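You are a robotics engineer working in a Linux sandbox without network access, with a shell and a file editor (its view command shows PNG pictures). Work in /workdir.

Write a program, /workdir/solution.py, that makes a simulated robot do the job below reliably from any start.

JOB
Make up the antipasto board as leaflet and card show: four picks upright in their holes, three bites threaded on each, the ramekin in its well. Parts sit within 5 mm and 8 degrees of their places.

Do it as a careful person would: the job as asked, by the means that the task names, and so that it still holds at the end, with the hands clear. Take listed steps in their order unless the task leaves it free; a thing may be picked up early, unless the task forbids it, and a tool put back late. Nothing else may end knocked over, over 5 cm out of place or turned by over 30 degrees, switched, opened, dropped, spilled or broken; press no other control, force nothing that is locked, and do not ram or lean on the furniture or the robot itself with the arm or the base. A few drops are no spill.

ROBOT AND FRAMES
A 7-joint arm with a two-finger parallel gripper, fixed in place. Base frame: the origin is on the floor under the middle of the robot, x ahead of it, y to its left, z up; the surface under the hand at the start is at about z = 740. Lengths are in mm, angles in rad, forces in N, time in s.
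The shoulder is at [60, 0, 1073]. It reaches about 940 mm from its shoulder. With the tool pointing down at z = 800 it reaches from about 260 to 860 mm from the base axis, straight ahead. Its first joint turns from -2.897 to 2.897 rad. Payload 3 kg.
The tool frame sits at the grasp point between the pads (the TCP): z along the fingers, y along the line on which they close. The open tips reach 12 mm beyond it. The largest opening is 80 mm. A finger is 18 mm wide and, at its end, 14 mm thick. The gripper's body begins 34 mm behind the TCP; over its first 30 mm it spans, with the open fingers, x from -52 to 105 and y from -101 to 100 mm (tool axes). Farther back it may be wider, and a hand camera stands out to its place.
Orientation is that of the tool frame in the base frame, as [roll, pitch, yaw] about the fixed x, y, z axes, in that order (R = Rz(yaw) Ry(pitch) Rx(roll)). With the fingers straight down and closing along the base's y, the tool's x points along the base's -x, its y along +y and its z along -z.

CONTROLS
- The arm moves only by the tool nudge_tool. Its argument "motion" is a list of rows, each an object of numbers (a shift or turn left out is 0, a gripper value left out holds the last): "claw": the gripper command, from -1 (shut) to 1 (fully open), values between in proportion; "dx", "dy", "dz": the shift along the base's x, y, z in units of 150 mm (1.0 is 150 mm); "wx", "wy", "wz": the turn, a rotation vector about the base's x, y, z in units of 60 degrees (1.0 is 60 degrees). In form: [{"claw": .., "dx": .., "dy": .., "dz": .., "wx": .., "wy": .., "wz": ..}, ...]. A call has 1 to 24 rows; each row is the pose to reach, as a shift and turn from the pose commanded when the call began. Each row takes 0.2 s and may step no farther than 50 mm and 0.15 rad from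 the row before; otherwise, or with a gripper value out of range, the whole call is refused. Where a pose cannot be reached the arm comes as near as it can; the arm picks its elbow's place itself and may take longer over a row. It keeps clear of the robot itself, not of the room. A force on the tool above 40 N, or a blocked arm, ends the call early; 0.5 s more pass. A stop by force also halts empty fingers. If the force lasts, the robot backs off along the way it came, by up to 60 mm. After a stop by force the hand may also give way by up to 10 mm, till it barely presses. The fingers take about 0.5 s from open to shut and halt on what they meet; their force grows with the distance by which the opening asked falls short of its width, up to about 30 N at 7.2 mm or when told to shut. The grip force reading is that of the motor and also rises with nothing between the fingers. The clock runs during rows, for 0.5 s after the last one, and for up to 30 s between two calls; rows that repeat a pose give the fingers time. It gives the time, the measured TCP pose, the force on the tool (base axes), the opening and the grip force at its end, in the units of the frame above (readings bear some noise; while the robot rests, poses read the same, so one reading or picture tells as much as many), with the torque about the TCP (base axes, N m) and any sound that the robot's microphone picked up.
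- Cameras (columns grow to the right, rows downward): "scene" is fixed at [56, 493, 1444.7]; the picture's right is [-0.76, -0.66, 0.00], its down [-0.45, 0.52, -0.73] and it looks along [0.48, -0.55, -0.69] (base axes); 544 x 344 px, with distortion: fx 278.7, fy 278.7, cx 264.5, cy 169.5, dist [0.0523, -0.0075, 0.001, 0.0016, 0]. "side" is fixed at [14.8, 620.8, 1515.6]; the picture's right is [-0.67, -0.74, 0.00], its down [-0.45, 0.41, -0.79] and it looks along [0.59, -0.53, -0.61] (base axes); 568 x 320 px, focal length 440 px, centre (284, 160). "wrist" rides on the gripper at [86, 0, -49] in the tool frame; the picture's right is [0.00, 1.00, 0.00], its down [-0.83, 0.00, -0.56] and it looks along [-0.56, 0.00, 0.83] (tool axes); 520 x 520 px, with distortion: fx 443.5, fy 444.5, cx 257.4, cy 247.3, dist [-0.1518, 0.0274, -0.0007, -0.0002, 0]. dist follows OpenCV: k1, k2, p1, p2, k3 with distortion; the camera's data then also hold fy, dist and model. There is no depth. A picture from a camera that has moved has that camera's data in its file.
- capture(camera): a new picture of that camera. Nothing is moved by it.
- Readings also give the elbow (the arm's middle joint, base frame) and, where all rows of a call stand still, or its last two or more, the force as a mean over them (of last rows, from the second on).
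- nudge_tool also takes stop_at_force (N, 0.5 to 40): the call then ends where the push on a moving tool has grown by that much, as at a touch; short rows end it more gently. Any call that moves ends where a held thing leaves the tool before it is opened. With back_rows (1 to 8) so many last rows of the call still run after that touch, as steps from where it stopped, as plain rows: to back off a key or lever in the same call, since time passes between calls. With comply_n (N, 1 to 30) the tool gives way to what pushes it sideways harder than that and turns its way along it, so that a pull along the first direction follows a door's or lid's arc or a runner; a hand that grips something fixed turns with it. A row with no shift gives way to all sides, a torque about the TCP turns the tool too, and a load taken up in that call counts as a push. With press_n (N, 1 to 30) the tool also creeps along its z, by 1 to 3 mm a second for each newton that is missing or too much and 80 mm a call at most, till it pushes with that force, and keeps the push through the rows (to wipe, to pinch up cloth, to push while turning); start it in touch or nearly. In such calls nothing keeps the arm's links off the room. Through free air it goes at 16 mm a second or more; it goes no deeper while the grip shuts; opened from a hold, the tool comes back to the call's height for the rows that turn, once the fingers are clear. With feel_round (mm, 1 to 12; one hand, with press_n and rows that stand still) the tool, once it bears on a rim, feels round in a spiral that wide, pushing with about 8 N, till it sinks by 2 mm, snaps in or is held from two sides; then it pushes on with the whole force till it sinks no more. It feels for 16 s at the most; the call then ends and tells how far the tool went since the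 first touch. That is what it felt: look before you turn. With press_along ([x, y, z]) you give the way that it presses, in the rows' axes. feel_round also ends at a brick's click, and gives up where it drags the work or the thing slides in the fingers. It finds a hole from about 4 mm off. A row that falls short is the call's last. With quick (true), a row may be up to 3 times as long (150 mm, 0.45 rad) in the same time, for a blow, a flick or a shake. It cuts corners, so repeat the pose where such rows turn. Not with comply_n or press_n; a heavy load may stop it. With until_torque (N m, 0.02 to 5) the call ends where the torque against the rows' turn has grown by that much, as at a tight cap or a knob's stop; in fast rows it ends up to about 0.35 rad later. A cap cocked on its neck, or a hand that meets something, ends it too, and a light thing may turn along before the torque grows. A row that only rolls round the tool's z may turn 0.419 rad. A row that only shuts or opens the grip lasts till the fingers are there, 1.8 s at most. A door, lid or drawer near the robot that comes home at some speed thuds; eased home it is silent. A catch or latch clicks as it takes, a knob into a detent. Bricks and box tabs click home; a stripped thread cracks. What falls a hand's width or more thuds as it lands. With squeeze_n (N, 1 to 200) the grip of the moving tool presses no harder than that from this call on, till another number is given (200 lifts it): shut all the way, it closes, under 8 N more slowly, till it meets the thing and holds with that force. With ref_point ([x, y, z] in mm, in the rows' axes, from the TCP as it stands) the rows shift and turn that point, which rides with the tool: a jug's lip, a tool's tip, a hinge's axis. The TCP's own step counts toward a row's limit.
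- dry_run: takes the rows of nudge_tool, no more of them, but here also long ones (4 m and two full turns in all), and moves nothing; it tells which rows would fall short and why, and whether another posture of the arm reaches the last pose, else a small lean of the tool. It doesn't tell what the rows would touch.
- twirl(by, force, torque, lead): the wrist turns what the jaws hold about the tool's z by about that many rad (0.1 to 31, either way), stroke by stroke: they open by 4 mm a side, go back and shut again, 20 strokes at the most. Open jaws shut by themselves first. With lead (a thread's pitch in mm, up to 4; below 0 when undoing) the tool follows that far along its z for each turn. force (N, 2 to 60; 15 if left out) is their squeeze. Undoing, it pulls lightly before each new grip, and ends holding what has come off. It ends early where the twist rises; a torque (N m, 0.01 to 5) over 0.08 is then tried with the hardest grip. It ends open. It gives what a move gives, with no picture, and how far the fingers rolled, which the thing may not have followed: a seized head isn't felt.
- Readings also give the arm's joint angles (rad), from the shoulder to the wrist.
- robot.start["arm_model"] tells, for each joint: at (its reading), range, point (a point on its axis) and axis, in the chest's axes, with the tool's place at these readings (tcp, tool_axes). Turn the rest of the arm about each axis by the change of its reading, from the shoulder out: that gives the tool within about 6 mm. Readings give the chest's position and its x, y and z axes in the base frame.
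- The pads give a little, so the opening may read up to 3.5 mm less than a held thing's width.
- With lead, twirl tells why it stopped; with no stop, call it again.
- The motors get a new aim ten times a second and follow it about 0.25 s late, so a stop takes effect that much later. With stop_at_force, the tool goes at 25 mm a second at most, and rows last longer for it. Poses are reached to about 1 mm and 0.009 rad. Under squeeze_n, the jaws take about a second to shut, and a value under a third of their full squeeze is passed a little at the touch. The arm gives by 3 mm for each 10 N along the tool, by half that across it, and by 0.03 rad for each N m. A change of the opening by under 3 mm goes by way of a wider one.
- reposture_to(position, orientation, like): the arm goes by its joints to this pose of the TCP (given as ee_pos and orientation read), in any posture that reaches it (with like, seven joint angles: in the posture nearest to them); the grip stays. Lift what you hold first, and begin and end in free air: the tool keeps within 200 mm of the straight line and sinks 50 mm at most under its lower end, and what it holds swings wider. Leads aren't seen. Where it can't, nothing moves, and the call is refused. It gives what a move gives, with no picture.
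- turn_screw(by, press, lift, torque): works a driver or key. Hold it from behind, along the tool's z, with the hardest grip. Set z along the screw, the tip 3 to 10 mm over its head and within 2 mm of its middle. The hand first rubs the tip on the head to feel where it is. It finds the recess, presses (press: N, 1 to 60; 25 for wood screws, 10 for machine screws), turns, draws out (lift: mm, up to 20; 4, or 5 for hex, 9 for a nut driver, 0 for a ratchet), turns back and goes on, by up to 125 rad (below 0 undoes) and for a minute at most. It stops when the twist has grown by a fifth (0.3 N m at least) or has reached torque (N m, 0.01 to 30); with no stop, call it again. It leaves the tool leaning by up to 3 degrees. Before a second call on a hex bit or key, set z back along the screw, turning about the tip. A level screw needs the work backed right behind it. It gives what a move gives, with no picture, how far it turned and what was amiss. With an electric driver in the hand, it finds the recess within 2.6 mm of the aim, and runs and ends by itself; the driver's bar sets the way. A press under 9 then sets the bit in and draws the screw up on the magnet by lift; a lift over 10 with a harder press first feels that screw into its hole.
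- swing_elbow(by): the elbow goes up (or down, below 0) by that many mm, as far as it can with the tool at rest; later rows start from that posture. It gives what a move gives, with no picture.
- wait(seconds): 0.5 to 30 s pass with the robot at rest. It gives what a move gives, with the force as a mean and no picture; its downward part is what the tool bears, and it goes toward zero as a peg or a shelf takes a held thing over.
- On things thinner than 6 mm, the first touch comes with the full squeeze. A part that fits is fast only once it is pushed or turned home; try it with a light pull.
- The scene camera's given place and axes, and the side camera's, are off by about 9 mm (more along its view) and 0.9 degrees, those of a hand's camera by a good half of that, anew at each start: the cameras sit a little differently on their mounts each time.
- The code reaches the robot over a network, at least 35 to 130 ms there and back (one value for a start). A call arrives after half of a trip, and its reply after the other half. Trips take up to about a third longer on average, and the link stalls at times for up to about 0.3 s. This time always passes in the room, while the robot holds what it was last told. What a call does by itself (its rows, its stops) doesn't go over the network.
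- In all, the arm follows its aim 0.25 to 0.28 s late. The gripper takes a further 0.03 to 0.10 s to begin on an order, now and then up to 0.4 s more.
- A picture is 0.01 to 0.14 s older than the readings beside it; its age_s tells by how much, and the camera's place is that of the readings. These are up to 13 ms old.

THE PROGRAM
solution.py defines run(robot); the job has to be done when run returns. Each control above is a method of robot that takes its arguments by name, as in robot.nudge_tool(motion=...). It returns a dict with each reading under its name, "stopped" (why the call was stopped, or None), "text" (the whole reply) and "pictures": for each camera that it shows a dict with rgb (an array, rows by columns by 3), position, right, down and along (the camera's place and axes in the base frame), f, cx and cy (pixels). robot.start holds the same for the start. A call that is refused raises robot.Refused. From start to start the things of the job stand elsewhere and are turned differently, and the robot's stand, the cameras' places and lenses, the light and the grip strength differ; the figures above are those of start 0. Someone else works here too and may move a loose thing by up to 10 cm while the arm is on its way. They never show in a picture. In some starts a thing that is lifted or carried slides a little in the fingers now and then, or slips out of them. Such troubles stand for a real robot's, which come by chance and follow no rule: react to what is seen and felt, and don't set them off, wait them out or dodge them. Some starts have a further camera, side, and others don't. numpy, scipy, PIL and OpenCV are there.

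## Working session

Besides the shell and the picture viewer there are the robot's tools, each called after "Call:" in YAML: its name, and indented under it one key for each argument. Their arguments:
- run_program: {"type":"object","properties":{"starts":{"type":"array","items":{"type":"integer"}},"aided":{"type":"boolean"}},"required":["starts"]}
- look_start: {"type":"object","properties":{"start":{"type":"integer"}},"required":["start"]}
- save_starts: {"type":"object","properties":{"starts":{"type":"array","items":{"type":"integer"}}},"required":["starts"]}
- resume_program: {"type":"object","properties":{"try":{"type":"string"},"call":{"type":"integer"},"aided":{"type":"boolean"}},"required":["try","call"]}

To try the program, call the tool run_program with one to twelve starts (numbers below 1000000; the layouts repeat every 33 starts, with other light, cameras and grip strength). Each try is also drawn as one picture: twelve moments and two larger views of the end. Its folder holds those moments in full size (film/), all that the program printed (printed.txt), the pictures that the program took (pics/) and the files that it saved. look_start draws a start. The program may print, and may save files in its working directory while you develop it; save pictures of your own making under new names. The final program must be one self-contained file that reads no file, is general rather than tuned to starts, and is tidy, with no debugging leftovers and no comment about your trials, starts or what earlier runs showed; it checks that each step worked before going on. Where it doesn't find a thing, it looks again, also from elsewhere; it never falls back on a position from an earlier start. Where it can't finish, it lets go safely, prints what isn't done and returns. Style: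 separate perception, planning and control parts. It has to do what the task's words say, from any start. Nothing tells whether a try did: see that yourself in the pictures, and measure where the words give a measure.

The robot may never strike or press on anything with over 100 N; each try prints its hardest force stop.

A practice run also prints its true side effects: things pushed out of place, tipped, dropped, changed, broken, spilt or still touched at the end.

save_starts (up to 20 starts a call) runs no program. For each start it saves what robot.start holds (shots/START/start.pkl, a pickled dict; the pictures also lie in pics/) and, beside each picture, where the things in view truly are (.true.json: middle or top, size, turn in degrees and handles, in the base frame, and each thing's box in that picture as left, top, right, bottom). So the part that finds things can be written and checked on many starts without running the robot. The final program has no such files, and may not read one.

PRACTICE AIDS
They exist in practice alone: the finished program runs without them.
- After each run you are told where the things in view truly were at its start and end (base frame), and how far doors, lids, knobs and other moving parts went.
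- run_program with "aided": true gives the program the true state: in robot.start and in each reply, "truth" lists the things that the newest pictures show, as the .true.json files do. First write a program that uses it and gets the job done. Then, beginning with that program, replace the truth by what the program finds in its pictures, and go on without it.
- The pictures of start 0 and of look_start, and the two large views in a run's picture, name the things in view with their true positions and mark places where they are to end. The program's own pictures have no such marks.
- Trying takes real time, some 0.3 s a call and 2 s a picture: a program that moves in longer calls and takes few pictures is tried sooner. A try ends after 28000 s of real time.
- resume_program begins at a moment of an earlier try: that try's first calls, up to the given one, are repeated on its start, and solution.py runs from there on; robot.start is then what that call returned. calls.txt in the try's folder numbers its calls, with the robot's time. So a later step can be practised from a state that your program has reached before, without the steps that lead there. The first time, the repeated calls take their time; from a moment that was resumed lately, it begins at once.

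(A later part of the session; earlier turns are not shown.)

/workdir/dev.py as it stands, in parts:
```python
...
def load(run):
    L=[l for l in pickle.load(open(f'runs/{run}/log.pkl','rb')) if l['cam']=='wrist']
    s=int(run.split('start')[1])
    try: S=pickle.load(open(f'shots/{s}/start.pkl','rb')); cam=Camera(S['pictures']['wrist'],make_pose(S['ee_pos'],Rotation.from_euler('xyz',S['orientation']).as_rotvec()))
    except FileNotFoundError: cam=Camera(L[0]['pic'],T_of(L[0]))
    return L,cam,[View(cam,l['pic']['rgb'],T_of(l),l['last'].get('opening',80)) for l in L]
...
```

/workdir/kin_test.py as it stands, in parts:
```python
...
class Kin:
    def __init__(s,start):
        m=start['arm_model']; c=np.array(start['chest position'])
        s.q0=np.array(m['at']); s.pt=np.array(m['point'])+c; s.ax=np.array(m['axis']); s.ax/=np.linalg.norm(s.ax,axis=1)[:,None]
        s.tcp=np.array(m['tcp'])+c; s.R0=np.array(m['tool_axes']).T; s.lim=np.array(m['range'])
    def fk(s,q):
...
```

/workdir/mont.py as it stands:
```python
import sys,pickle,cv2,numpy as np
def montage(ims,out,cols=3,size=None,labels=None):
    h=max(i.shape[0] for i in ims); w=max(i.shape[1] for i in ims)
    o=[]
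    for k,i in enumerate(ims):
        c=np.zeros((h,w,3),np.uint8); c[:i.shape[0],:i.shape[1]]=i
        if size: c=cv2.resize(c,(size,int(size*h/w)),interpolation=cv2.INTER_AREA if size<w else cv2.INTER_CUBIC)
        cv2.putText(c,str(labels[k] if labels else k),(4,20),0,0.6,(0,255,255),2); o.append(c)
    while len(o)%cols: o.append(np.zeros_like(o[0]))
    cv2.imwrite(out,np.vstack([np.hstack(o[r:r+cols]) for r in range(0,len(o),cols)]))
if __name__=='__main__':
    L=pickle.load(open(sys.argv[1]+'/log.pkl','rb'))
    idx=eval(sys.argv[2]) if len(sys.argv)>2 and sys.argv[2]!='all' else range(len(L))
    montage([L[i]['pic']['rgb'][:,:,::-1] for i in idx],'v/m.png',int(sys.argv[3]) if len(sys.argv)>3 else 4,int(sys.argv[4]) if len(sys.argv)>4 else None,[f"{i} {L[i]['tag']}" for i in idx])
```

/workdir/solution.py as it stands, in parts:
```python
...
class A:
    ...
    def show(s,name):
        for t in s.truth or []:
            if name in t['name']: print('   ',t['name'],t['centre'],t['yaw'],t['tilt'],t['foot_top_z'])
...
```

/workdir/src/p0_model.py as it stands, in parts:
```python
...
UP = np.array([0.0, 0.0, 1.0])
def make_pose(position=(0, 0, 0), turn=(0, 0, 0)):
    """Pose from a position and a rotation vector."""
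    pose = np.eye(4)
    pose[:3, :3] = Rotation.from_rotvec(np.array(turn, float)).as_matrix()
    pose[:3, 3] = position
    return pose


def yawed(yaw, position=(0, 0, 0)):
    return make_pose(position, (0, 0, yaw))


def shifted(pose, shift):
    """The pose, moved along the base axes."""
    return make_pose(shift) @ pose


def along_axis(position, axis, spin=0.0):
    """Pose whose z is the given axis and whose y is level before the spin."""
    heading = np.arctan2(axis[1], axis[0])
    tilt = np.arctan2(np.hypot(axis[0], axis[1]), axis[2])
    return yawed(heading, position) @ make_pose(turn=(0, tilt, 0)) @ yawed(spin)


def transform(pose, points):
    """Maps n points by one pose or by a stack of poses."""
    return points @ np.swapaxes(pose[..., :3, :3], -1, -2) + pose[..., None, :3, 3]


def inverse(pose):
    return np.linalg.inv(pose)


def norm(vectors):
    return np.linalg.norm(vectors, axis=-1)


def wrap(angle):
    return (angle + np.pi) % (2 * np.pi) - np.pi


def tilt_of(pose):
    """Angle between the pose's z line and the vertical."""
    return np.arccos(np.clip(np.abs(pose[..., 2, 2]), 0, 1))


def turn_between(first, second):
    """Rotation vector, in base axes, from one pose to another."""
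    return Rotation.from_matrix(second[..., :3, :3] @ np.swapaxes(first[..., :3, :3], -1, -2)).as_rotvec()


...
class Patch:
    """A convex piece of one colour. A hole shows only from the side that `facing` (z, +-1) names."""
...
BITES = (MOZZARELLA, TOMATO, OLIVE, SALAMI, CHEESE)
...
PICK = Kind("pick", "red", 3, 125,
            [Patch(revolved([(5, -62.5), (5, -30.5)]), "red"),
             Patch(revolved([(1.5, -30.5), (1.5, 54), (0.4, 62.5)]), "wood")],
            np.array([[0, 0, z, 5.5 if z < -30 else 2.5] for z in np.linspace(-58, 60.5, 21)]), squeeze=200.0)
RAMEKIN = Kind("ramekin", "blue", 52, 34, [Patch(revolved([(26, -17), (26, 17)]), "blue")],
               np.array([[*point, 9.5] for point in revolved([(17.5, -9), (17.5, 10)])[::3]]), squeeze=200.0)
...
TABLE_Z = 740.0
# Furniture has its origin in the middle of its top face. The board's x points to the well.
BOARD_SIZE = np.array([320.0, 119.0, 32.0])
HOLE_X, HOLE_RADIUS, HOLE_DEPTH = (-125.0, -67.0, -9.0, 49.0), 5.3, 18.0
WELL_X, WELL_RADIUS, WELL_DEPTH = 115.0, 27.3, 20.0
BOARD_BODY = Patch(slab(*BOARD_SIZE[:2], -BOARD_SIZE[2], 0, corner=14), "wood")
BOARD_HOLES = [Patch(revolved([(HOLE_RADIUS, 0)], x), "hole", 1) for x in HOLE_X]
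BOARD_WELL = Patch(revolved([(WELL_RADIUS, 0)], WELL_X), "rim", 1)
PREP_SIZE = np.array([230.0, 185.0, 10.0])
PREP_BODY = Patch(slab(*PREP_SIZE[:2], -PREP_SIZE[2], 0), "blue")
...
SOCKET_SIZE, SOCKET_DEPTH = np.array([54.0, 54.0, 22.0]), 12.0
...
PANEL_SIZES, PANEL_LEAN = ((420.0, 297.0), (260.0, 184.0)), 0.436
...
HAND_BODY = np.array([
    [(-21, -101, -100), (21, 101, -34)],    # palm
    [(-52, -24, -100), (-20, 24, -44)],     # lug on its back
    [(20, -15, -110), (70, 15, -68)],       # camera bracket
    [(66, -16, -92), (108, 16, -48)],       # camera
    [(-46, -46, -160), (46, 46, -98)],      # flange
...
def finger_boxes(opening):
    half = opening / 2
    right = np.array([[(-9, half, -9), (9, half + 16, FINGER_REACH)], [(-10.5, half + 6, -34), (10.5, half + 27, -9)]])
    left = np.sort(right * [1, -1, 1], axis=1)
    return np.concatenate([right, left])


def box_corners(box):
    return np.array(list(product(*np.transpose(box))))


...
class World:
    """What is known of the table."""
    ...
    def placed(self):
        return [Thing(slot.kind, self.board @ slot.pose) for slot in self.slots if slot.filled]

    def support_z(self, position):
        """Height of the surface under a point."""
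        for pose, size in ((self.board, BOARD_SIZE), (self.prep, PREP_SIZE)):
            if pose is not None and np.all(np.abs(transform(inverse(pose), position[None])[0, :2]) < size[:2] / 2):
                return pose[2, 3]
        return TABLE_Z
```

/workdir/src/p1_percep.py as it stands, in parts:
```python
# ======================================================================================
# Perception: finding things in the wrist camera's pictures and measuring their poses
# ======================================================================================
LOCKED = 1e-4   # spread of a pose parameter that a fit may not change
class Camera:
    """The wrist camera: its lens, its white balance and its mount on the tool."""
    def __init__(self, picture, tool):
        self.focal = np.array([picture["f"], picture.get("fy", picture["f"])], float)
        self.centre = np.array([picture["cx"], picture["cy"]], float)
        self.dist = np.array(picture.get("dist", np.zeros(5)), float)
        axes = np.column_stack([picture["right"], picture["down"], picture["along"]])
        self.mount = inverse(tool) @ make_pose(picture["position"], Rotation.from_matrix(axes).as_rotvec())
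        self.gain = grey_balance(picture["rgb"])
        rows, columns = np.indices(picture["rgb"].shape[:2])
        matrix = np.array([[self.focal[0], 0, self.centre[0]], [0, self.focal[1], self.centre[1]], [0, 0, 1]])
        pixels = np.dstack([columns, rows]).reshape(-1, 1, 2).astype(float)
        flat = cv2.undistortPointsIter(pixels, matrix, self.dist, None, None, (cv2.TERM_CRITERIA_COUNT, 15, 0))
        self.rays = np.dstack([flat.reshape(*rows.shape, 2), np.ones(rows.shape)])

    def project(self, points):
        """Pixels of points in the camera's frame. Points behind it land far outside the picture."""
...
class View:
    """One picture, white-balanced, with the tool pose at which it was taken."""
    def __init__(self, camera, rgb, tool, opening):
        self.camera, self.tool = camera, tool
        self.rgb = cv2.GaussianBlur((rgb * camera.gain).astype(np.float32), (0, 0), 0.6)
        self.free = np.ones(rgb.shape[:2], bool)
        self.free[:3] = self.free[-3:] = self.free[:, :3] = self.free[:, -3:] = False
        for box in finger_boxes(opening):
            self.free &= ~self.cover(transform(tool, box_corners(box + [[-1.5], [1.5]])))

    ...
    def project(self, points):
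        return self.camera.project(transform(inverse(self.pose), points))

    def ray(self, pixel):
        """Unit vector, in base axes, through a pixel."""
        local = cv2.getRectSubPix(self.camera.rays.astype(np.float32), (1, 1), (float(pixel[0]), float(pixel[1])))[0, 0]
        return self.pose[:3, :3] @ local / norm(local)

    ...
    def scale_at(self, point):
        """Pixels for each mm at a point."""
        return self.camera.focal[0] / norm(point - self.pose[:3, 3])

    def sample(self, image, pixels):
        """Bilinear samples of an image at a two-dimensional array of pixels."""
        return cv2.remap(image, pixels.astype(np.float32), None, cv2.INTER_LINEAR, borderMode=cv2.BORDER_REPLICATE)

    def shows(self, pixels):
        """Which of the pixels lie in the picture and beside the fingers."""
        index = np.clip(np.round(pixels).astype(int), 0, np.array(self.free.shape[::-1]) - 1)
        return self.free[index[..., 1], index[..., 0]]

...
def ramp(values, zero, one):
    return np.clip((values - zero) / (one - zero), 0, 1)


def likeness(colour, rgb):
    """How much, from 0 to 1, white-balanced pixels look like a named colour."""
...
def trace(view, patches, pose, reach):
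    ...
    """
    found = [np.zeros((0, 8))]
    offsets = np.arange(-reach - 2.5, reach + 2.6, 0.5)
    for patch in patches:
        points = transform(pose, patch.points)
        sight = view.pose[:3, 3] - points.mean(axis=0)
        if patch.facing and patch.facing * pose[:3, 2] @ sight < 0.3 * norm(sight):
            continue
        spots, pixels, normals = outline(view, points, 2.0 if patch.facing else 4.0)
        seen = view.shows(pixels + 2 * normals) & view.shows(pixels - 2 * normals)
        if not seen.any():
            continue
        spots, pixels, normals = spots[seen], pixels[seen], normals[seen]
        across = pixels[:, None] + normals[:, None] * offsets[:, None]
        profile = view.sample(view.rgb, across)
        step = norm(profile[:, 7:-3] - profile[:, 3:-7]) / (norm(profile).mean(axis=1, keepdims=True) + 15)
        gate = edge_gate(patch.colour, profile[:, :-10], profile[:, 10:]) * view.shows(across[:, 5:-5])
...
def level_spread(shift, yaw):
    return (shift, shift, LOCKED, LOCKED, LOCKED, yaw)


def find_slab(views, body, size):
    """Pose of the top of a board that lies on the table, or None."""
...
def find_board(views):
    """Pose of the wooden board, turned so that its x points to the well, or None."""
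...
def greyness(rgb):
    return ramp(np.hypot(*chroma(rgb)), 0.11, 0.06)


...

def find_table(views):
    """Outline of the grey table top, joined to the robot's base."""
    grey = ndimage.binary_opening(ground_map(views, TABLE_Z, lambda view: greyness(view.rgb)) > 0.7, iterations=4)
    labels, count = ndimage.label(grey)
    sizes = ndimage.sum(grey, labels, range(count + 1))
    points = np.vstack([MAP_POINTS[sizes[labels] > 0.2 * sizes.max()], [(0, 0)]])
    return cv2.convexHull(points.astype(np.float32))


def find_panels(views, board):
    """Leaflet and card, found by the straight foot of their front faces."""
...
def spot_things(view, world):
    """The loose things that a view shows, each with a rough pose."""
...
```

View /workdir/v/m.png

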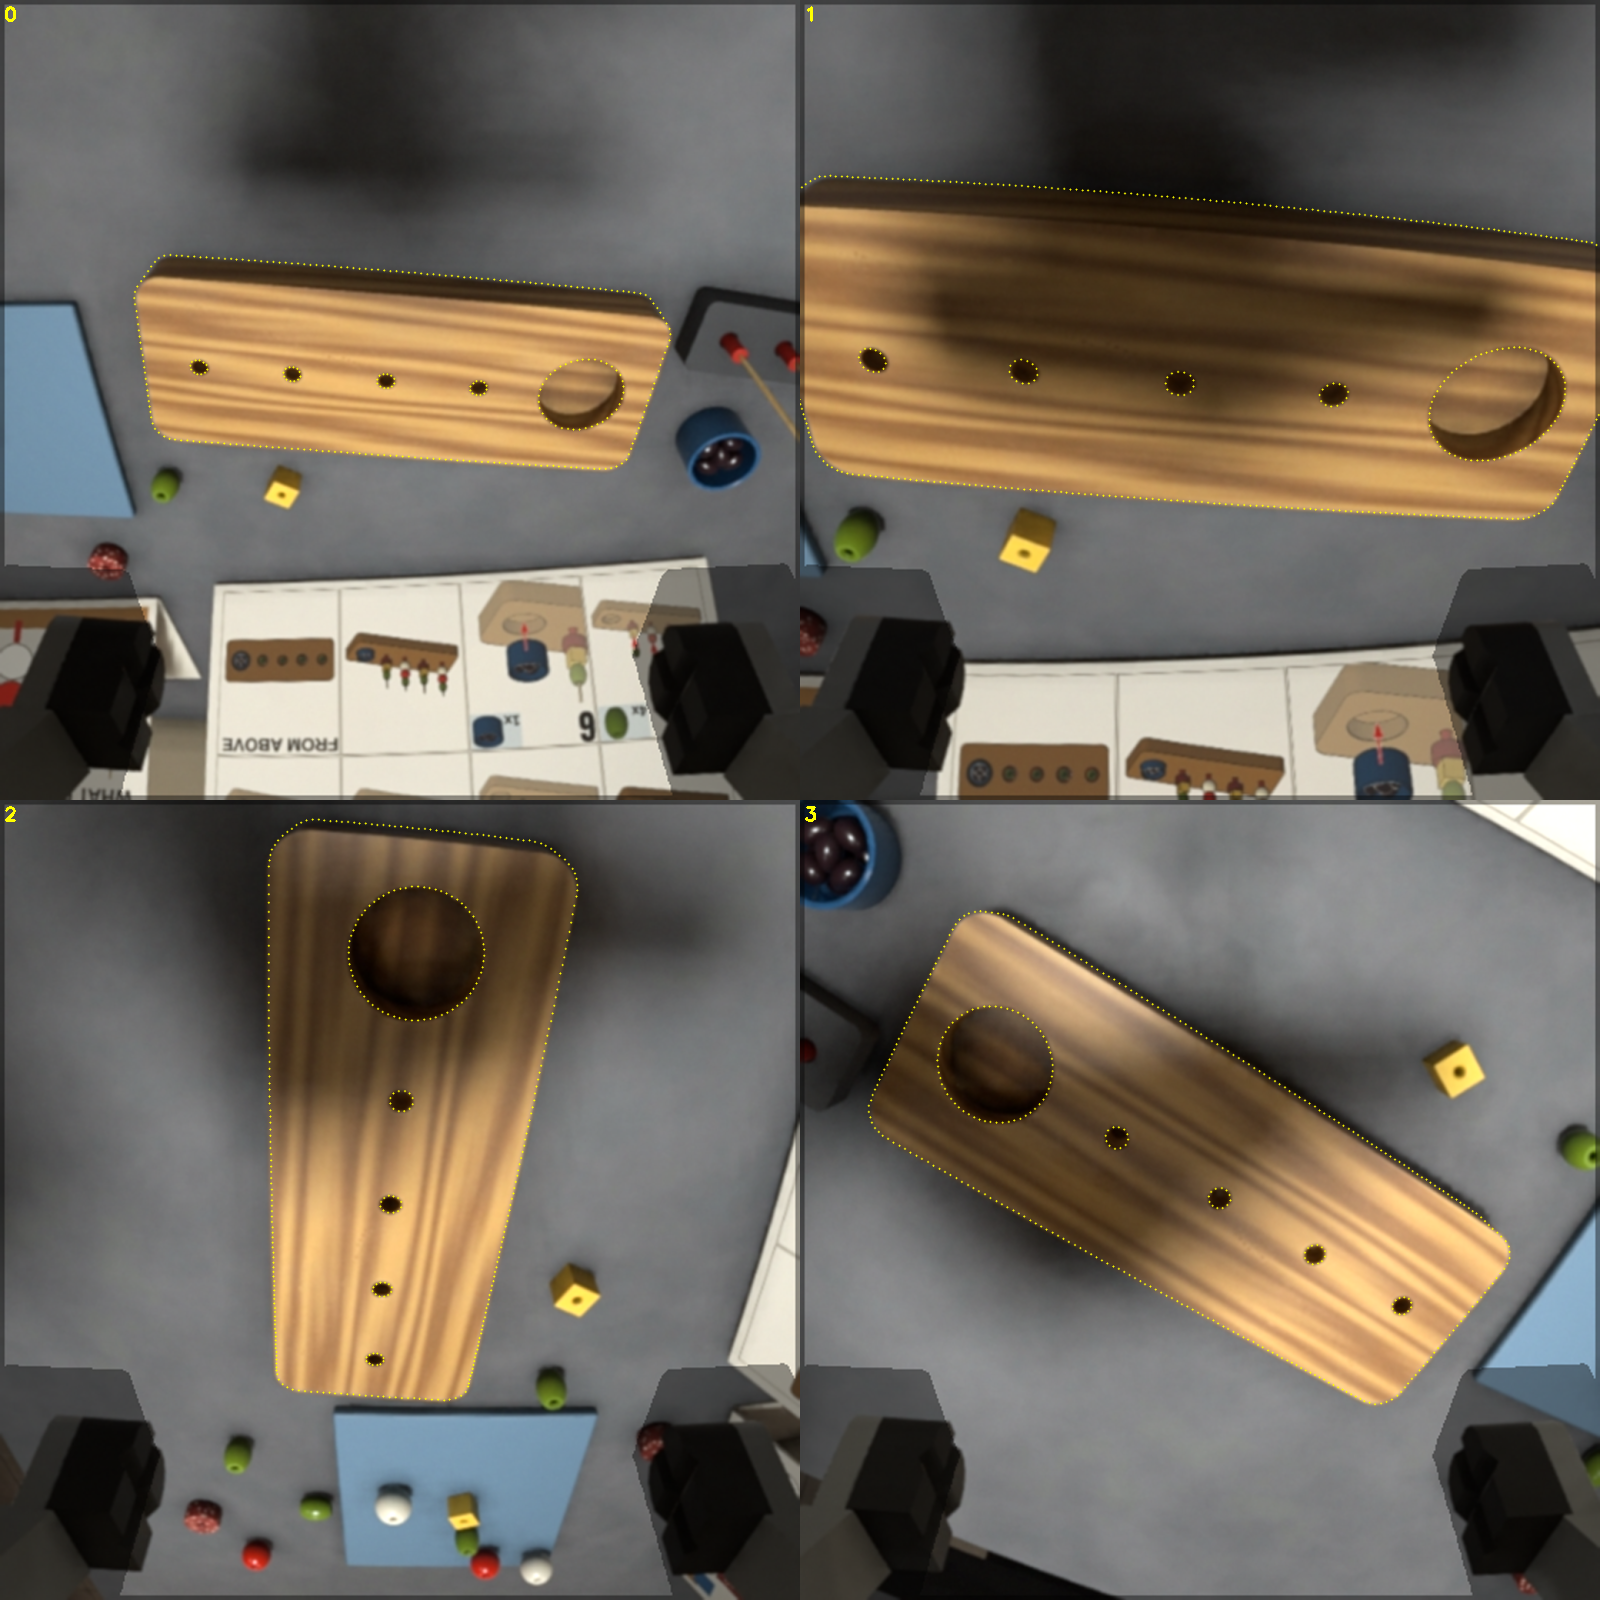

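```bash
cd /workdir && df -h . | tail -1 && python3 - <<'E'
s=open('src/p0_model.py').read()
s=s.replace("BOARD_SIZE = np.array([320.0, 119.0, 32.0])","BOARD_SIZE = np.array([320.0, 120.0, 32.0])")
s=s.replace("WELL_X, WELL_RADIUS, WELL_DEPTH = 115.0, 27.3, 20.0","WELL_X, WELL_RADIUS, WELL_DEPTH = 114.6, 27.5, 20.0")
open('src/p0_model.py','w').write(s)
s=open('src/p1_percep.py').read()
s=s.replace('''        self.gain = grey_balance''','''        self.slack = 6.0    # how far the mount may be off
        self.gain = grey_balance''')
s=s.replace("box + [[-1.5], [1.5]]","box + [[-camera.slack], [camera.slack]]")
s=s.replace("2.0 if patch.facing else 4.0",'2.0 if patch.colour == "hole" else 4.0')
s=s.replace("self.rays = np.dstack([flat.reshape(*rows.shape, 2), np.ones(rows.shape)])","self.rays = np.dstack([flat.reshape(*rows.shape, 2), np.ones(rows.shape)]).astype(np.float32)")
s=s.replace("self.camera.rays.astype(np.float32)","self.camera.rays")
s=s.replace('''def find_table(views):''','''def table_goes_on(view, points):
    """Whether the view shows the table, or a board on it, at most of these points."""
    pixels = view.project(points)
    rgb = view.sample(view.rgb, pixels[None])[0]
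    table = np.maximum(greyness(rgb), np.maximum(likeness("blue", rgb), likeness("wood", rgb) * (rgb[:, 0] > 70)))
    return np.mean(table[view.shows(pixels)] > 0.5) > 0.6 if view.shows(pixels).any() else False


def find_table(views):''')
s+='''

def update_things(world, view):
    """Brings the list of loose things up to date with a view."""
    seen, unseen = spot_things(view, world), list(world.things)
    pairs = [(norm(old.position[:2] - new.position[:2]), old, new) for old in unseen for new in seen if old.kind is new.kind]
    for distance, old, new in sorted(pairs, key=lambda pair: pair[0]):
        if distance < 20 and old in unseen and new in seen:
            old.pose, old.missed = new.pose, 0
            unseen.remove(old)
            seen.remove(new)
    for old in unseen:
        old.missed += in_full_view(view, old.kind, old.pose)
    world.things = [thing for thing in world.things if thing.missed < 2] + seen


def in_full_view(view, kind, pose):
    points = transform(pose, kind.patches[0].points)
    middle = points.mean(axis=0)
    return bool(view.shows(view.project(middle + 1.5 * (points - middle))).all())


def bore_axes(view, kind, centre):
    """Axes that the two darkest spots on a bite would stand for."""
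    scale = view.scale_at(centre)
    grey = np.log(cv2.GaussianBlur(view.rgb.max(axis=2), (0, 0), 1.0 * scale) + 10)
    size = int(10 * scale) | 1
    dips = cv2.morphologyEx(grey, cv2.MORPH_BLACKHAT, cv2.getStructuringElement(cv2.MORPH_ELLIPSE, (size, size)))
    rows, columns = np.indices(grey.shape)
    middle = view.project(centre[None])[0]
    dips[np.hypot(columns - middle[0], rows - middle[1]) > 0.97 * kind.height / 2 * scale] = 0
    axes = []
    for _ in range(2):
        row, column = np.unravel_index(np.argmax(dips), dips.shape)
        if dips[row, column] < 0.08:
            break
        dips[np.hypot(columns - column, rows - row) < 5 * scale] = 0
        ray, offset = view.ray((column, row)), view.pose[:3, 3] - centre
        aside = offset - ray * (offset @ ray)
        axes.append(aside - ray * np.sqrt(max((kind.height / 2) ** 2 - aside @ aside, 0)))
    return axes


def measure_bite(views, kind, pose):
    """A bite's pose in any attitude, from its outline and its bore."""
    spins = (0, np.pi / 6, np.pi / 3) if kind.square else (0,)
    rough = [fit(views, kind.patches[:1], pose @ yawed(spin), (6, 6, 6, LOCKED, LOCKED, LOCKED), (12, 6, 3)) for spin in spins]
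    centre = max(rough, key=lambda f: f.merit).pose[:3, 3]
    axes = [UP] + [axis for view in views for axis in bore_axes(view, kind, centre)]
    starts = [along_axis(centre, axis, spin) for axis in axes for spin in spins]
    starts += [along_axis(centre, (np.cos(a), np.sin(a), 0)) for a in np.arange(6) * np.pi / 6]
    spread = (2, 2, 2, 0.2, 0.2, 0.3 if kind.square else LOCKED)
    return max((fit(views, kind.patches, start, spread, (5, 3, 2, 2)) for start in starts), key=lambda f: f.merit)


def measure(views, thing):
    """The pose of a loose thing from close views, with its z pointing upward."""
    kind = thing.kind
    if kind not in BITES:
        return fit(views, standing_patches(kind), thing.pose, (6, 6, 0.5, 0.01, 0.01, LOCKED), (14, 8, 4, 2, 2))
    best = measure_bite(views, kind, thing.pose)
    if best.pose[2, 2] < 0:
        best.pose = best.pose @ make_pose(turn=(np.pi, 0, 0))
    if tilt_of(best.pose) < 0.15:
        upright = yawed(np.arctan2(best.pose[1, 0], best.pose[0, 0]), best.pose[:3, 3])
        level = fit(views, kind.patches, upright, (2, 2, 2, LOCKED, LOCKED, 0.1 if kind.square else LOCKED), (3, 2))
        if level.hits > 0.9 * best.hits:
            return level
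    return best


def standing_patches(kind, sunk=SOCKET_DEPTH):
    """The patches of a thing; for a pick, without the end of its foot that a hole hides."""
    if kind is not PICK:
        return kind.patches
    foot, stem = kind.patches
    return [Patch(np.maximum(foot.points, (-np.inf, -np.inf, sunk - kind.height / 2)), foot.colour), stem]


def board_patches(world):
    """What shows of the board as it stands: its body, its empty holes and the stems in the others."""
    picks, ramekin = world.steps[0], world.steps[-1][0]
    holes = [Patch(transform(slot.pose, PICK.patches[1].points), "wood") if slot.filled else hole
             for slot, hole in zip(picks, BOARD_HOLES)]
    return [BOARD_BODY] + holes + ([] if ramekin.filled else [BOARD_WELL])


def measure_held(view, kind, held, slide, swing):
    """Pose of the held thing, given how far it may have slid along and swung between the fingers."""
    return fit([view], kind.patches, view.tool @ held, (1.0, LOCKED, slide, 0.004, swing, LOCKED), (20, 10, 5, 3, 2), view.tool)
'''
open('src/p1_percep.py','w').write(s)
E
cat > src/p2_plan.py <<'E'


# ======================================================================================
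# Planning: reach, clearance, and the choice of views, grasps and routes
# ======================================================================================

SHOULDER = np.array([60.0, 0.0])
FINGERS_DOWN = np.diag([1.0, -1.0, -1.0, 1.0])
MIDDLE_TWIST = -0.785           # middle of the last joint's range
HEADINGS = np.arange(24) * np.pi / 12
UNUSABLE = 1e3                  # a cost from which on a choice is ruled out


def hand_pose(position, heading, tilt):
    """Tool pose with the camera's side toward `heading`; a positive tilt raises the camera."""
    return yawed(heading, position) @ make_pose(turn=(0, -tilt, 0)) @ FINGERS_DOWN


def polar(poses):
    """Tool poses as radius, bearing, height, wrist twist and lean (3): a space in which lines are good paths."""
    offset = poses[..., :2, 3] - SHOULDER
    bearing = np.arctan2(offset[..., 1], offset[..., 0])
    heading = np.arctan2(poses[..., 0, 1], -poses[..., 1, 1])
    twist = MIDDLE_TWIST + wrap(np.pi - heading + bearing - MIDDLE_TWIST)
    level = Rotation.from_rotvec(heading[..., None] * UP).inv()
    lean = (level * Rotation.from_matrix(poses[..., :3, :3] @ FINGERS_DOWN[:3, :3])).as_rotvec()
    return np.concatenate([np.stack([norm(offset), bearing, poses[..., 2, 3], twist], axis=-1), lean], axis=-1)


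def from_polar(coordinates):
    radius, bearing, z, twist, *lean = coordinates
    position = (*(SHOULDER + radius * np.array([np.cos(bearing), np.sin(bearing)])), z)
    return yawed(np.pi + bearing - twist, position) @ make_pose(turn=lean) @ FINGERS_DOWN


def leg(start, goal, step, turn=0.13):
    """Poses from one tool pose to another that speed up and slow down gently."""
    first, last = polar(start), polar(goal)
    change = last - first
    length = norm(change[:3] * (1, max(first[0], last[0]), 1))
    count = int(1.5 * max(length / step, (abs(change[1] - change[3]) + norm(change[4:])) / turn, abs(change[3]) / turn)) + 1
    times = np.arange(1, count + 1) / count
    return [from_polar(first + change * t * t * (3 - 2 * t)) for t in times]


class Kinematics:
    """The arm's chain, solved with the elbow up."""

    def __init__(self, start):
        model, chest = start["arm_model"], np.array(start["chest position"], float)
        self.at = np.array(model["at"], float)
        self.points = np.array(model["point"], float) + chest
        self.axes = np.array(model["axis"], float) / norm(np.array(model["axis"], float))[:, None]
        self.tool = make_pose(model["tcp"] + chest, Rotation.from_matrix(np.transpose(model["tool_axes"])).as_rotvec())
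        self.limits = np.array(model["range"], float)
        self.limits[3, 0], self.limits[5, 0] = 0.6, 0.05    # keep off the stretched elbow and the straight wrist

    def forward(self, joints):
        """Tool poses, and the points and directions of the joints' axes, for rows of joint angles."""
        chain = np.tile(np.eye(4), (len(joints), 1, 1))
        points, axes = [], []
        for point, axis, angles in zip(self.points, self.axes, (joints - self.at).T):
            points.append(chain[:, :3, :3] @ point + chain[:, :3, 3])
            axes.append(chain[:, :3, :3] @ axis)
            link = np.tile(np.eye(4), (len(joints), 1, 1))
            link[:, :3, :3] = Rotation.from_rotvec(angles[:, None] * axis).as_matrix()
            link[:, :3, 3] = point - link[:, :3, :3] @ point
            chain = chain @ link
        return chain @ self.tool, np.stack(points, axis=1), np.stack(axes, axis=1)

    def solve(self, poses):
        """For each pose: how far the joints stay from their limits (below 0 if out of reach), and the links' spheres."""
        coordinates = polar(poses)
        joints = np.tile([0, 0.3, 0, 1.8, 0, 1.0, 0], (len(poses), 1))
        joints[:, 0], joints[:, 6] = coordinates[:, 1], coordinates[:, 3]
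        moving = [0, 1, 3, 4, 5, 6]
        for _ in range(16):
            tools, points, axes = self.forward(joints)
            errors = np.hstack([(poses - tools)[:, :3, 3] / 400, turn_between(tools, poses)])
            slopes = np.concatenate([np.cross(axes, tools[:, None, :3, 3] - points) / 400, axes], axis=2)[:, moving]
            step = np.linalg.solve(slopes @ np.swapaxes(slopes, 1, 2) + 1e-3 * np.eye(6), slopes @ errors[..., None])[..., 0]
            joints[:, moving] += step / np.maximum(1, norm(step) / 0.6)[:, None]
            joints = np.clip(joints, *(self.limits + [-0.05, 0.05]).T)
        margin = np.minimum(joints - self.limits[:, 0], self.limits[:, 1] - joints).min(axis=1)
        wrist, forearm = points[:, 5], points[:, 3] - points[:, 5]
        flange_end = poses[:, :3, 3] - 207 * poses[:, :3, 2]
        links = np.stack([flange_end, flange_end - 50 * poses[:, :3, 2], wrist, wrist + 0.25 * forearm, wrist + 0.5 * forearm], axis=1)
        return np.where(norm(errors) < 0.01, margin, -1.0), links


LINK_RADIUS = 65.0


def skin(boxes, spacing=17.0):
    """Points on the faces of boxes."""
    points = []
    for low, high in boxes:
        grid = np.array(list(product(*(np.linspace(a, b, int(np.ceil((b - a) / spacing)) + 1) for a, b in zip(low, high)))))
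        points.append(grid[np.any(np.isclose(grid, low) | np.isclose(grid, high), axis=1)])
    return np.concatenate(points)


def box_distance(points, box):
    """Signed distance from points to a box given by its lowest and highest corner."""
    beyond = np.maximum(box[0] - points, points - box[1])
    return np.sqrt(np.square(np.maximum(beyond, 0)).sum(axis=-1)) + np.minimum(beyond.max(axis=-1), 0)


def top_box(size):
    """Box of a given size that hangs under the origin."""
    return np.array([(-size[0] / 2, -size[1] / 2, -size[2]), (size[0] / 2, size[1] / 2, 0)])


def balls_of(kind, pose):
    return np.column_stack([transform(pose, kind.balls[:, :3]), kind.balls[:, 3]])


BODY_SKIN = skin(HAND_BODY)


class Obstacles:
    """Everything on the table but one thing, as boxes and spheres."""

    def __init__(self, world, but=None):
        others = [t for t in world.things if t is not but and not (but and norm(t.position - but.position) < 10)]
        self.balls = np.concatenate([np.zeros((0, 4))] + [balls_of(t.kind, t.pose) for t in others + world.placed()])
        self.blocks = [(pose, top_box(size)) for pose, size in ((world.board, BOARD_SIZE), (world.prep, PREP_SIZE)) if pose is not None]
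        sockets = world.sockets + [t.position for t in world.things if t.kind is PICK and tilt_of(t.pose) < 0.5]
        self.blocks += [(make_pose((*place[:2], TABLE_Z + SOCKET_SIZE[2])), top_box(SOCKET_SIZE)) for place in sockets]
        for pose, (width, length) in world.panels:
            box = np.array([(-3, -width / 2 - 5, -5), (60, width / 2 + 5, length + 5)])
            self.blocks.append((pose @ make_pose(turn=(0, PANEL_LEAN, 0)), box))

    def from_blocks(self, points):
        """Least distance from each row of points to the table and the boxes."""
        distance = points[..., 2].min(axis=1) - TABLE_Z
        middle = points.mean(axis=1)
        extent = norm(points - middle[:, None]).max(axis=1)
        for pose, box in self.blocks:
            near = box_distance(transform(inverse(pose), middle), box) < extent + 40
            if near.any():
                distance[near] = np.minimum(distance[near], box_distance(transform(inverse(pose), points[near]), box).min(axis=1))
        return distance

    def from_balls(self, points):
        """Least distance from each row of points to the spheres."""
        return (norm(points[:, :, None] - self.balls[:, :3]) - self.balls[:, 3]).min(axis=(1, 2), initial=np.inf)

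    def boxes_from_balls(self, poses, boxes):
        """Least distance from boxes that ride on the tool to the spheres."""
        balls = self.balls[norm(self.balls[:, None, :3] - poses[:, :3, 3]).min(axis=1) < 220]
        local = transform(inverse(poses), balls[:, :3])
        return np.min([(box_distance(local, box) - balls[:, 3]).min(axis=1, initial=np.inf) for box in boxes], axis=0)

    def clearances(self, poses, opening, links):
        """For tool poses: room from fingers to furniture, fingers to things, and the rest of the arm to either."""
        fingers = finger_boxes(opening)
        body = np.min([self.from_blocks(transform(poses, BODY_SKIN)), self.boxes_from_balls(poses, HAND_BODY),
                       self.from_blocks(links) - LINK_RADIUS, self.from_balls(links) - LINK_RADIUS], axis=0)
        return self.from_blocks(transform(poses, skin(fingers, 10))), self.boxes_from_balls(poses, fingers), body


def shortage(room, least, ample):
    """Cost of having less room than is ample: 1 at the least, prohibitive below it."""
    return np.square(np.maximum(ample - room, 0) / (ample - least)) + UNUSABLE * (room < least)


def jaw_opening(kind):
    """Opening with which the fingers pass a thing."""
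    return kind.width + 13.0


@dataclass(eq=False)
class Grasp:
    tool: np.ndarray
    thing: np.ndarray       # the thing's pose, with its z as it is to point in the end

    @property
    def held(self):
        """The thing's pose in the tool frame once the fingers have centred it."""
        held = inverse(self.tool) @ self.thing
        held[1, 3] = 0.0
        return held


PICK_TIP = PICK.height - HOLE_DEPTH     # height of a seated pick's tip over the board


def release_pose(slot, board, depth=26.0):
    """Where a thing is let go: in its seat, or, for a bite, threaded `depth` under the pick's tip."""
    pose = slot.pose.copy()
    if slot.kind in BITES:
        pose[2, 3] = max(pose[2, 3], PICK_TIP - depth)
    return board @ pose


class Planner:
    """Chooses tool poses and routes that the arm reaches with room to spare."""

    def __init__(self, kinematics, camera, world):
        self.kinematics, self.camera, self.world = kinematics, camera, world

    def cost(self, poses, opening, obstacles, rises=(0.0,), room=1.0):
        """Cost of the tool standing at each pose and at the given heights over it."""
        margin, links = self.kinematics.solve(poses)
        cost = 3 * shortage(margin, 0.15, 0.55)
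        worst = np.zeros(len(poses))
        for rise in rises:
            usable = cost + worst < UNUSABLE
            if usable.any():
                floor, beside, body = obstacles.clearances(shifted(poses[usable], rise * UP), opening, links[usable] + rise * UP)
                tight = shortage(floor, 0.8 * room, 2 * room) + 4 * shortage(beside, room, 8 * room) + 4 * shortage(body, 3 * room, 12 * room)
                worst[usable] = np.maximum(worst[usable], tight)
        return cost + worst

    def view(self, target, distance, twist, opening, unlike=(), tilt=0.0):
        """Tool pose that has a free sight of a point, from another side than the earlier views; or None."""
        options = list(product(HEADINGS, (-0.4, -0.2, 0.0, 0.2, 0.4), (1.0, 1.3, 1.7)))
        poses = np.array([hand_pose(target, heading, lean) @ make_pose(-transform(self.camera.mount, stretch * distance * UP[None])[0])
                          for heading, lean, stretch in options])
        _, leans, stretches = np.transpose(options)
        sights = (poses @ self.camera.mount)[:, :3, 2]
        obstacles = Obstacles(self.world)
        cost = self.cost(poses, opening, obstacles, room=5.0)
        cost += 0.5 * np.abs(polar(poses)[:, 3] - twist) + 8 * (leans - tilt) ** 2 + 4 * (stretches - 1)
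        cost += 10 * ramp(np.minimum(*(test(target - sights[:, None] * np.arange(36, 140, 8)[:, None])
                                       for test in (obstacles.from_blocks, obstacles.from_balls))), 14, 2)
        for view in unlike:
            cost += 8 * ramp(np.arccos(np.clip(sights @ view.pose[:3, 2], -1, 1)), 0.7, 0.2)
        return poses[np.argmin(cost)] if cost.min() < UNUSABLE else None

    def placings(self, slot, helds):
        """For each way of holding the thing: the cheapest tool pose at which to let it go, and its cost."""
        spins = HEADINGS[::6] if slot.kind.square else HEADINGS
        depths = (26.0, 17.0) if slot.kind in BITES else (0.0,)
        goals = np.array([release_pose(slot, self.world.board, depth) @ yawed(spin) for depth in depths for spin in spins])
        poses = goals[None] @ inverse(np.array(helds))[:, None]
        cost = self.cost(poses.reshape(-1, 4, 4), jaw_opening(slot.kind), Obstacles(self.world), (0.0, 20.0, 45.0))
        cost = cost.reshape(poses.shape[:2]) + np.repeat([(depths[0] - depth) / 6 for depth in depths], len(spins))
        return poses, cost + 0.25 * np.abs(polar(poses.reshape(-1, 4, 4))[:, 3].reshape(cost.shape))

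    def placing(self, slot, held):
        """Tool pose at which to let the held thing go, or None."""
        poses, cost = self.placings(slot, [held])
        return poses[0, np.argmin(cost)] if cost.min() < UNUSABLE else None

    def grasp(self, thing, slot, twist):
        """The grasp that suits both where the thing lies and its slot (None: only where it lies); or None."""
        kind = thing.kind
        grip = {PICK: kind.height / 2 - 20, RAMEKIN: kind.height / 2 - 3}.get(kind, 0.0) * UP
        floor = self.world.support_z(thing.position) + 2.0 + (WELL_DEPTH if kind is RAMEKIN else 0.0)
        base = thing.pose if kind.square else along_axis(thing.position, thing.pose[:3, 2])
        ways = [base] + [base @ make_pose(turn=(np.pi, 0, 0))] * int(kind in BITES and tilt_of(base) > 0.9)
        tilts = np.radians([-60, -50, -40, -30, -22, -15, -8, 0, 10, 20, 30, 40, 50, 60, 70, 80, 90])
        tips = np.concatenate([box_corners(box) for box in finger_boxes(jaw_opening(kind))])
        grasps, cost = [], []
        for way, spin, (index, tilt) in product(ways, HEADINGS[::6] if kind.square else HEADINGS, enumerate(tilts)):
            tool = way @ hand_pose(grip, spin, tilt)
            if tool[2, 2] < -0.55 and abs(tool[2, 1]) < 0.55:
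                least = max(2.0, (floor - transform(tool, tips)[:, 2].min()) / -tool[2, 2])
                for back in (least, least + 3.5):
                    if back < 9.5:
                        grasps.append((Grasp(tool @ make_pose(-back * UP), way), index))
                        cost.append(0.25 * back + 3 * tilt_of(tool) ** 2 + 2 * tilt ** 2 + 6 * tool[2, 1] ** 2)
        if not grasps:
            return None
        poses = np.array([grasp.tool for grasp, _ in grasps])
        cost = np.array(cost) + 0.25 * np.abs(polar(poses)[:, 3] - twist)
        cost += self.cost(poses, jaw_opening(kind), Obstacles(self.world, but=thing), (0.0, 12.0, 40.0))
        if slot is not None:
            indices = np.array([index for _, index in grasps])
            for index in np.unique(indices[cost < UNUSABLE]):
                best = np.flatnonzero(indices == index)[np.argmin(cost[indices == index])]
                if cost[best] < cost.min() + 12 or cost.min() >= UNUSABLE:
                    cost[indices == index] += self.placings(slot, [grasps[best][0].held])[1].min()
                else:
                    cost[indices == index] += 50
        return grasps[np.argmin(cost)][0] if cost.min() < UNUSABLE else None

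    def route(self, start, goal, opening, load=None):
        """Corners of a free route between two tool poses. `load` is the held thing's kind and pose in the tool."""
        obstacles = Obstacles(self.world)
        best = (-np.inf, None)
        for corners in self.route_options(start, goal):
            poses = np.array([start] + [pose for a, b in zip([start] + corners, corners) for pose in leg(a, b, 30.0, 0.25)])
            margin, links = self.kinematics.solve(poses)
            room = np.min(obstacles.clearances(poses, opening, links), axis=0)
            if load:
                balls = balls_of(*load)
                points = transform(poses, balls[:, :3])
                room = np.minimum(room, np.minimum(obstacles.from_blocks(points), obstacles.from_balls(points)) - balls[:, 3].max())
            from_ends = [room[i] + 0.25 * norm(poses[:, :3, 3] - poses[i, :3, 3]) for i in (0, -1)]
            spare = np.min(room - np.minimum(25.0, np.minimum(*from_ends)))
            if margin.min() >= min(0.1, margin[0]) and spare > best[0]:
                best = (spare, corners)
            if best[0] > -3:
                break
        return best[1] if best[0] > -18 else None

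    @staticmethod
    def route_options(start, goal):
        """Routes from the most direct to the highest, the higher ones also drawn in toward the robot."""
        yield [goal]
        top = max(start[2, 3], goal[2, 3])
        for z, reach in product(sorted({top, top + 45, max(top, 1010), max(top, 1090)}), (np.inf, 620, 480)):
            corners = []
            for end in (start, goal):
                place = polar(end)
                place[0], place[2] = min(place[0], reach), z
                corners.append(from_polar(place))
            yield corners + [goal]
E
cat > src/p3_control.py <<'E'


# ======================================================================================
# Control: moving the arm and the fingers
# ======================================================================================

class Setback(Exception):
    """A step did not work out. The job may try it again."""


class Arm:
    """Turns tool poses into calls of the robot and keeps track of the pose that it was told."""

    ROWS, SHIFT_UNIT, TURN_UNIT, FULL_OPENING = 24, 150.0, np.pi / 3, 80.0

    def __init__(self, robot):
        self.robot, self.reading = robot, robot.start
        self.aim, self.checks = self.pose, 0
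        self.asked_opening = min(self.opening, self.FULL_OPENING)

    @property
    def pose(self):
        return make_pose(self.reading["ee_pos"], Rotation.from_euler("xyz", self.reading["orientation"]).as_rotvec())

    @property
    def opening(self):
        return float(self.reading["opening"])

    def row(self, pose):
        shift, turn = (pose - self.aim)[:3, 3] / self.SHIFT_UNIT, turn_between(self.aim, pose) / self.TURN_UNIT
        values = (2 * self.asked_opening / self.FULL_OPENING - 1, *shift, *turn)
        return dict(zip(("claw", "dx", "dy", "dz", "wx", "wy", "wz"), map(float, values)))

    def follow(self, poses, **options):
        """Runs through the poses, one row each. Tells whether it got to the end."""
        while poses:
            far = np.flatnonzero(norm(turn_between(self.aim, np.array(poses))) > 2.6)
            count = min([self.ROWS, len(poses), *far[:1]])
            self.reading = self.robot.nudge_tool(motion=[self.row(pose) for pose in poses[:count]], **options)
            if self.reading["stopped"]:
                return False
            self.aim, poses = poses[count - 1], poses[count:]
        return True

    def correct_aim(self):
        """Each arrival scatters a little; their mean tells where the arm is really being held."""
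        shift, turn = (self.pose - self.aim)[:3, 3], turn_between(self.aim, self.pose)
        self.checks = 0 if norm(shift) > 4 or norm(turn) > 0.04 else self.checks + 1
        share = max(1 / (self.checks + 1), 0.15)
        self.aim = make_pose(self.aim[:3, 3] + share * shift, share * turn) @ make_pose(turn=turn_between(np.eye(4), self.aim))

    def forget_aim(self):
        self.aim, self.checks = self.pose, 0

    def move(self, corners, step=42.0, turn=0.135):
        """Goes through free air by way of the corners."""
        poses = [pose for a, b in zip([self.aim] + corners, corners) for pose in leg(a, b, step, turn)]
        if not self.follow(poses + poses[-1:]):
            self.forget_aim()
            raise Setback(f"the arm was stopped on its way ({self.reading['stopped']})")
        self.correct_aim()
        if norm((self.pose - corners[-1])[:3, 3]) > 10:
            raise Setback("the arm fell short of its pose")

    def rise(self, height, step=20.0):
        self.move([shifted(self.aim, height * UP)], step)

    def lower(self, z, force, step):
        """Goes straight down to a height or until a touch. Gives the height that is left."""
        heights = np.linspace(0, z - self.aim[2, 3], int(abs(z - self.aim[2, 3]) / step) + 2)[1:]
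        if not self.follow([shifted(self.aim, height * UP) for height in heights], stop_at_force=force):
            self.aim[2, 3] = self.pose[2, 3]
        return self.pose[2, 3] - z

    def set_fingers(self, opening, **options):
        self.asked_opening = float(np.clip(opening, 0, self.FULL_OPENING))
        self.follow([self.aim.copy()] * 2, **options)

    def straighten_elbow(self):
        """Swings the elbow back up, where the planner expects it, if it has drifted aside."""
        joints = self.reading["joint angles"]
        if abs(np.sin(joints[2]) * np.sin(joints[1])) > 0.12:
            self.reading = self.robot.swing_elbow(by=150)
            self.forget_aim()

    def picture(self):
        return self.robot.capture(camera="wrist")["pictures"]["wrist"]["rgb"]
E
cat > src/p4_job.py <<'E'


# ======================================================================================
# The job
# ======================================================================================

class Job:
    """Surveys the table, then fills the leaflet's places step by step and checks each."""

    SETBACKS_PER_STEP = 14

    def __init__(self, robot):
        self.arm, self.world = Arm(robot), World()
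        self.camera = Camera(robot.start["pictures"]["wrist"], self.arm.pose)
        self.planner = Planner(Kinematics(robot.start), self.camera, self.world)
        self.load = None        # kind of the thing in the fingers and its pose in the tool frame
        self.bearings = []      # directions in which the table lies
        self.searches = 0

    def run(self):
        self.survey()
        for step in self.world.steps:
            self.fill(step)

    # ---- moving and looking

    @property
    def twist(self):
        return polar(self.arm.aim)[3]

    def go(self, goal):
        corners = self.planner.route(self.arm.aim, goal, max(self.arm.opening, self.arm.asked_opening), self.load)
        if corners is None:
            raise Setback("found no free route")
        self.arm.move(corners, *((30.0, 0.11) if self.load else ()))

    def view(self):
        return View(self.camera, self.arm.picture(), self.arm.pose, self.arm.opening)

    def look_at(self, target, distance, unlike=(), twist=None, tilt=0.0):
        twist = np.clip(self.twist, -1.2, 0.8) if twist is None else twist
        pose = self.planner.view(target, distance, twist, self.arm.asked_opening, unlike, tilt)
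        if pose is None:
            raise Setback("found no place to look from")
        self.go(pose)
        return self.view()

    def overview(self, bearing, near=False):
        """A view from high up toward one bearing: of the whole table's depth, or of its near part."""
        pose = from_polar((430, bearing, 1090, 0, 0, -0.5, 0) if near else (400, bearing, 1130, 0, 0, -0.05, 0))
        if self.world.board is None:
            self.arm.move([pose])
        else:
            self.go(pose)
        return self.view()

    # ---- getting to know the table

    def sweep(self):
        """Overviews to both sides for as long as the table goes on."""
        first = float(np.clip(polar(self.arm.aim)[1], -0.9, 1.2))
        views = {first: self.overview(first)}
        for side in (-1, 1) if first < 0.2 else (1, -1):
            bearing = first
            while abs(bearing + 0.48 * side - 0.2) < 1.75:
                ahead = [(*(SHOULDER + r * np.array([np.cos(bearing + side * a), np.sin(bearing + side * a)])), TABLE_Z)
                         for r in np.arange(480, 720, 15) for a in (0.3, 0.34, 0.38)]
                if not table_goes_on(views[bearing], np.array(ahead)):
                    break
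                bearing += 0.48 * side
                views[bearing] = self.overview(bearing)
        self.bearings = sorted(views)
        return list(views.values())

    def survey(self):
        """Finds the furniture, calibrates the camera on the board and lists the loose things."""
        world = self.world
        self.arm.asked_opening = Arm.FULL_OPENING
        views = self.sweep()
        board = find_board(views)
        if board is None:
            views += [self.overview(bearing + 0.24, near=True) for bearing in self.bearings[:-1]]
            board = find_board(views)
        if board is None:
            raise Setback("the board is nowhere to be seen")
        world.board, world.table = board, find_table(views)
        self.map_table(views)
        self.calibrate()
        self.map_table(views)

    def map_table(self, views):
        world = self.world
        world.panels, world.prep = find_panels(views, world.board), find_slab(views, PREP_BODY, PREP_SIZE)
        world.things = []
        for view in views:
            update_things(world, view)

    def calibrate(self):
        """Views the board from four sides and fits the camera's mount to them."""
        views = []
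        for twist, distance, along in ((0.0, 290, 0), (1.3, 210, -50), (-1.2, 210, 50), (-2.5, 250, 0)):
            target = transform(self.world.board, np.array([[along, 0, 0]]))[0]
            views.append(self.look_at(target, distance, views, twist))
        result = calibrate(views, self.world.board)
        if result.share < 0.4:
            raise Setback("the board's holes do not fit their model")
        self.world.board, self.camera.slack = result.pose, 1.5

    def search(self):
        """Looks over the whole table again, each time from other places."""
        self.searches += 1
        offset, near = (0.0, 0.24, -0.12, 0.12)[self.searches // 2 % 4], self.searches % 2 == 1
        for bearing in sorted(self.bearings, reverse=polar(self.arm.aim)[1] > np.mean(self.bearings)):
            update_things(self.world, self.overview(np.clip(bearing + offset, self.bearings[0], self.bearings[-1]), near))

    # ---- one step of the leaflet

    def fill(self, step):
        setbacks = 0
        while not all(slot.filled for slot in step):
            choices = [(slot, thing) for slot in step if not slot.filled for thing in self.world.things if thing.kind is slot.kind]
            slot, thing = min(choices, default=(None, None), key=lambda choice: (choice[1].failures, choice[1].missed))
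            try:
                if thing is None or thing.failures > self.searches + 1:
                    self.search()
                    raise Setback("had to look over the table again")
                thing.failures += 1
                self.pick_up(thing, slot)
                self.put_in(slot)
            except Setback as setback:
                print(f"{slot.label if slot else 'next part'}: {setback}")
                self.recover()
                setbacks += 1
                if setbacks > self.SETBACKS_PER_STEP:
                    raise

    def examine(self, thing):
        """Looks at a thing from two sides. Gives it, or the one of its kind that is now nearest, with the views."""
        views = []
        for attempt in range(5):
            middle = transform(thing.pose, thing.kind.patches[0].points).mean(axis=0) + (25 * UP if thing.kind is PICK else 0)
            view = self.look_at(middle, 185 if thing.kind in BITES else 230, views)
            update_things(self.world, view)
            seen = [t for t in self.world.things if t.kind is thing.kind and not t.missed and norm(t.position - thing.position) < 130]
            if thing.missed:
                if not seen and thing.missed > 1:
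                    break
                thing, views = min(seen, key=lambda t: norm(t.position - thing.position), default=thing), [] if seen else views + [view]
            else:
                views.append(view)
                if len(views) > 1:
                    return thing, views[-2:]
        raise Setback(f"the {thing.kind.name} is not where it was")

    def pick_up(self, thing, slot):
        arm, kind = self.arm, thing.kind
        arm.asked_opening = jaw_opening(kind)
        thing, views = self.examine(thing)
        arm.straighten_elbow()
        result = measure(views, thing)
        if result.share < 0.35:
            raise Setback(f"could not make out how the {kind.name} lies")
        thing.pose = result.pose
        grasp = self.planner.grasp(thing, slot, self.twist)
        if grasp is None:
            raise Setback(f"found no grasp for the {kind.name}")
        self.go(shifted(grasp.tool, 50 * UP))

        patches = standing_patches(kind)
        check = fit([self.view()], patches, grasp.thing, (2, 2, LOCKED, LOCKED, LOCKED, LOCKED), (10, 5, 3, 2), make_pose(thing.position))
        shift = (check.pose - grasp.thing)[:3, 3]
        if check.share < 0.25 or norm(shift) > 4:
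            raise Setback(f"the {kind.name} has moved")
        grasp = Grasp(shifted(grasp.tool, shift / 2), shifted(grasp.thing, shift / 2))
        arm.move([shifted(grasp.tool, 32 * UP)])
        if arm.lower(grasp.tool[2, 3], 4.0, 4.0) > 3.0:
            raise Setback(f"the fingers met something beside the {kind.name}")
        grasp.tool = arm.pose
        arm.set_fingers(0, squeeze_n=kind.squeeze)
        self.world.things.remove(thing)
        if not self.holds(kind):
            raise Setback(f"the fingers shut to {arm.opening:.1f} mm, which is not a {kind.name}")
        if kind is PICK:
            self.world.sockets.append(thing.position)
        self.load = (kind, grasp.held)
        self.check_load(self.view(), 0.3)
        arm.rise(45, 12.0)

    def holds(self, kind):
        return max(1.0, 0.95 * kind.width - 4) < self.arm.opening < kind.width + 2

    def check_load(self, view, slide):
        """Makes sure that the thing is still held and measures how it sits in the fingers."""
        kind, held = self.load
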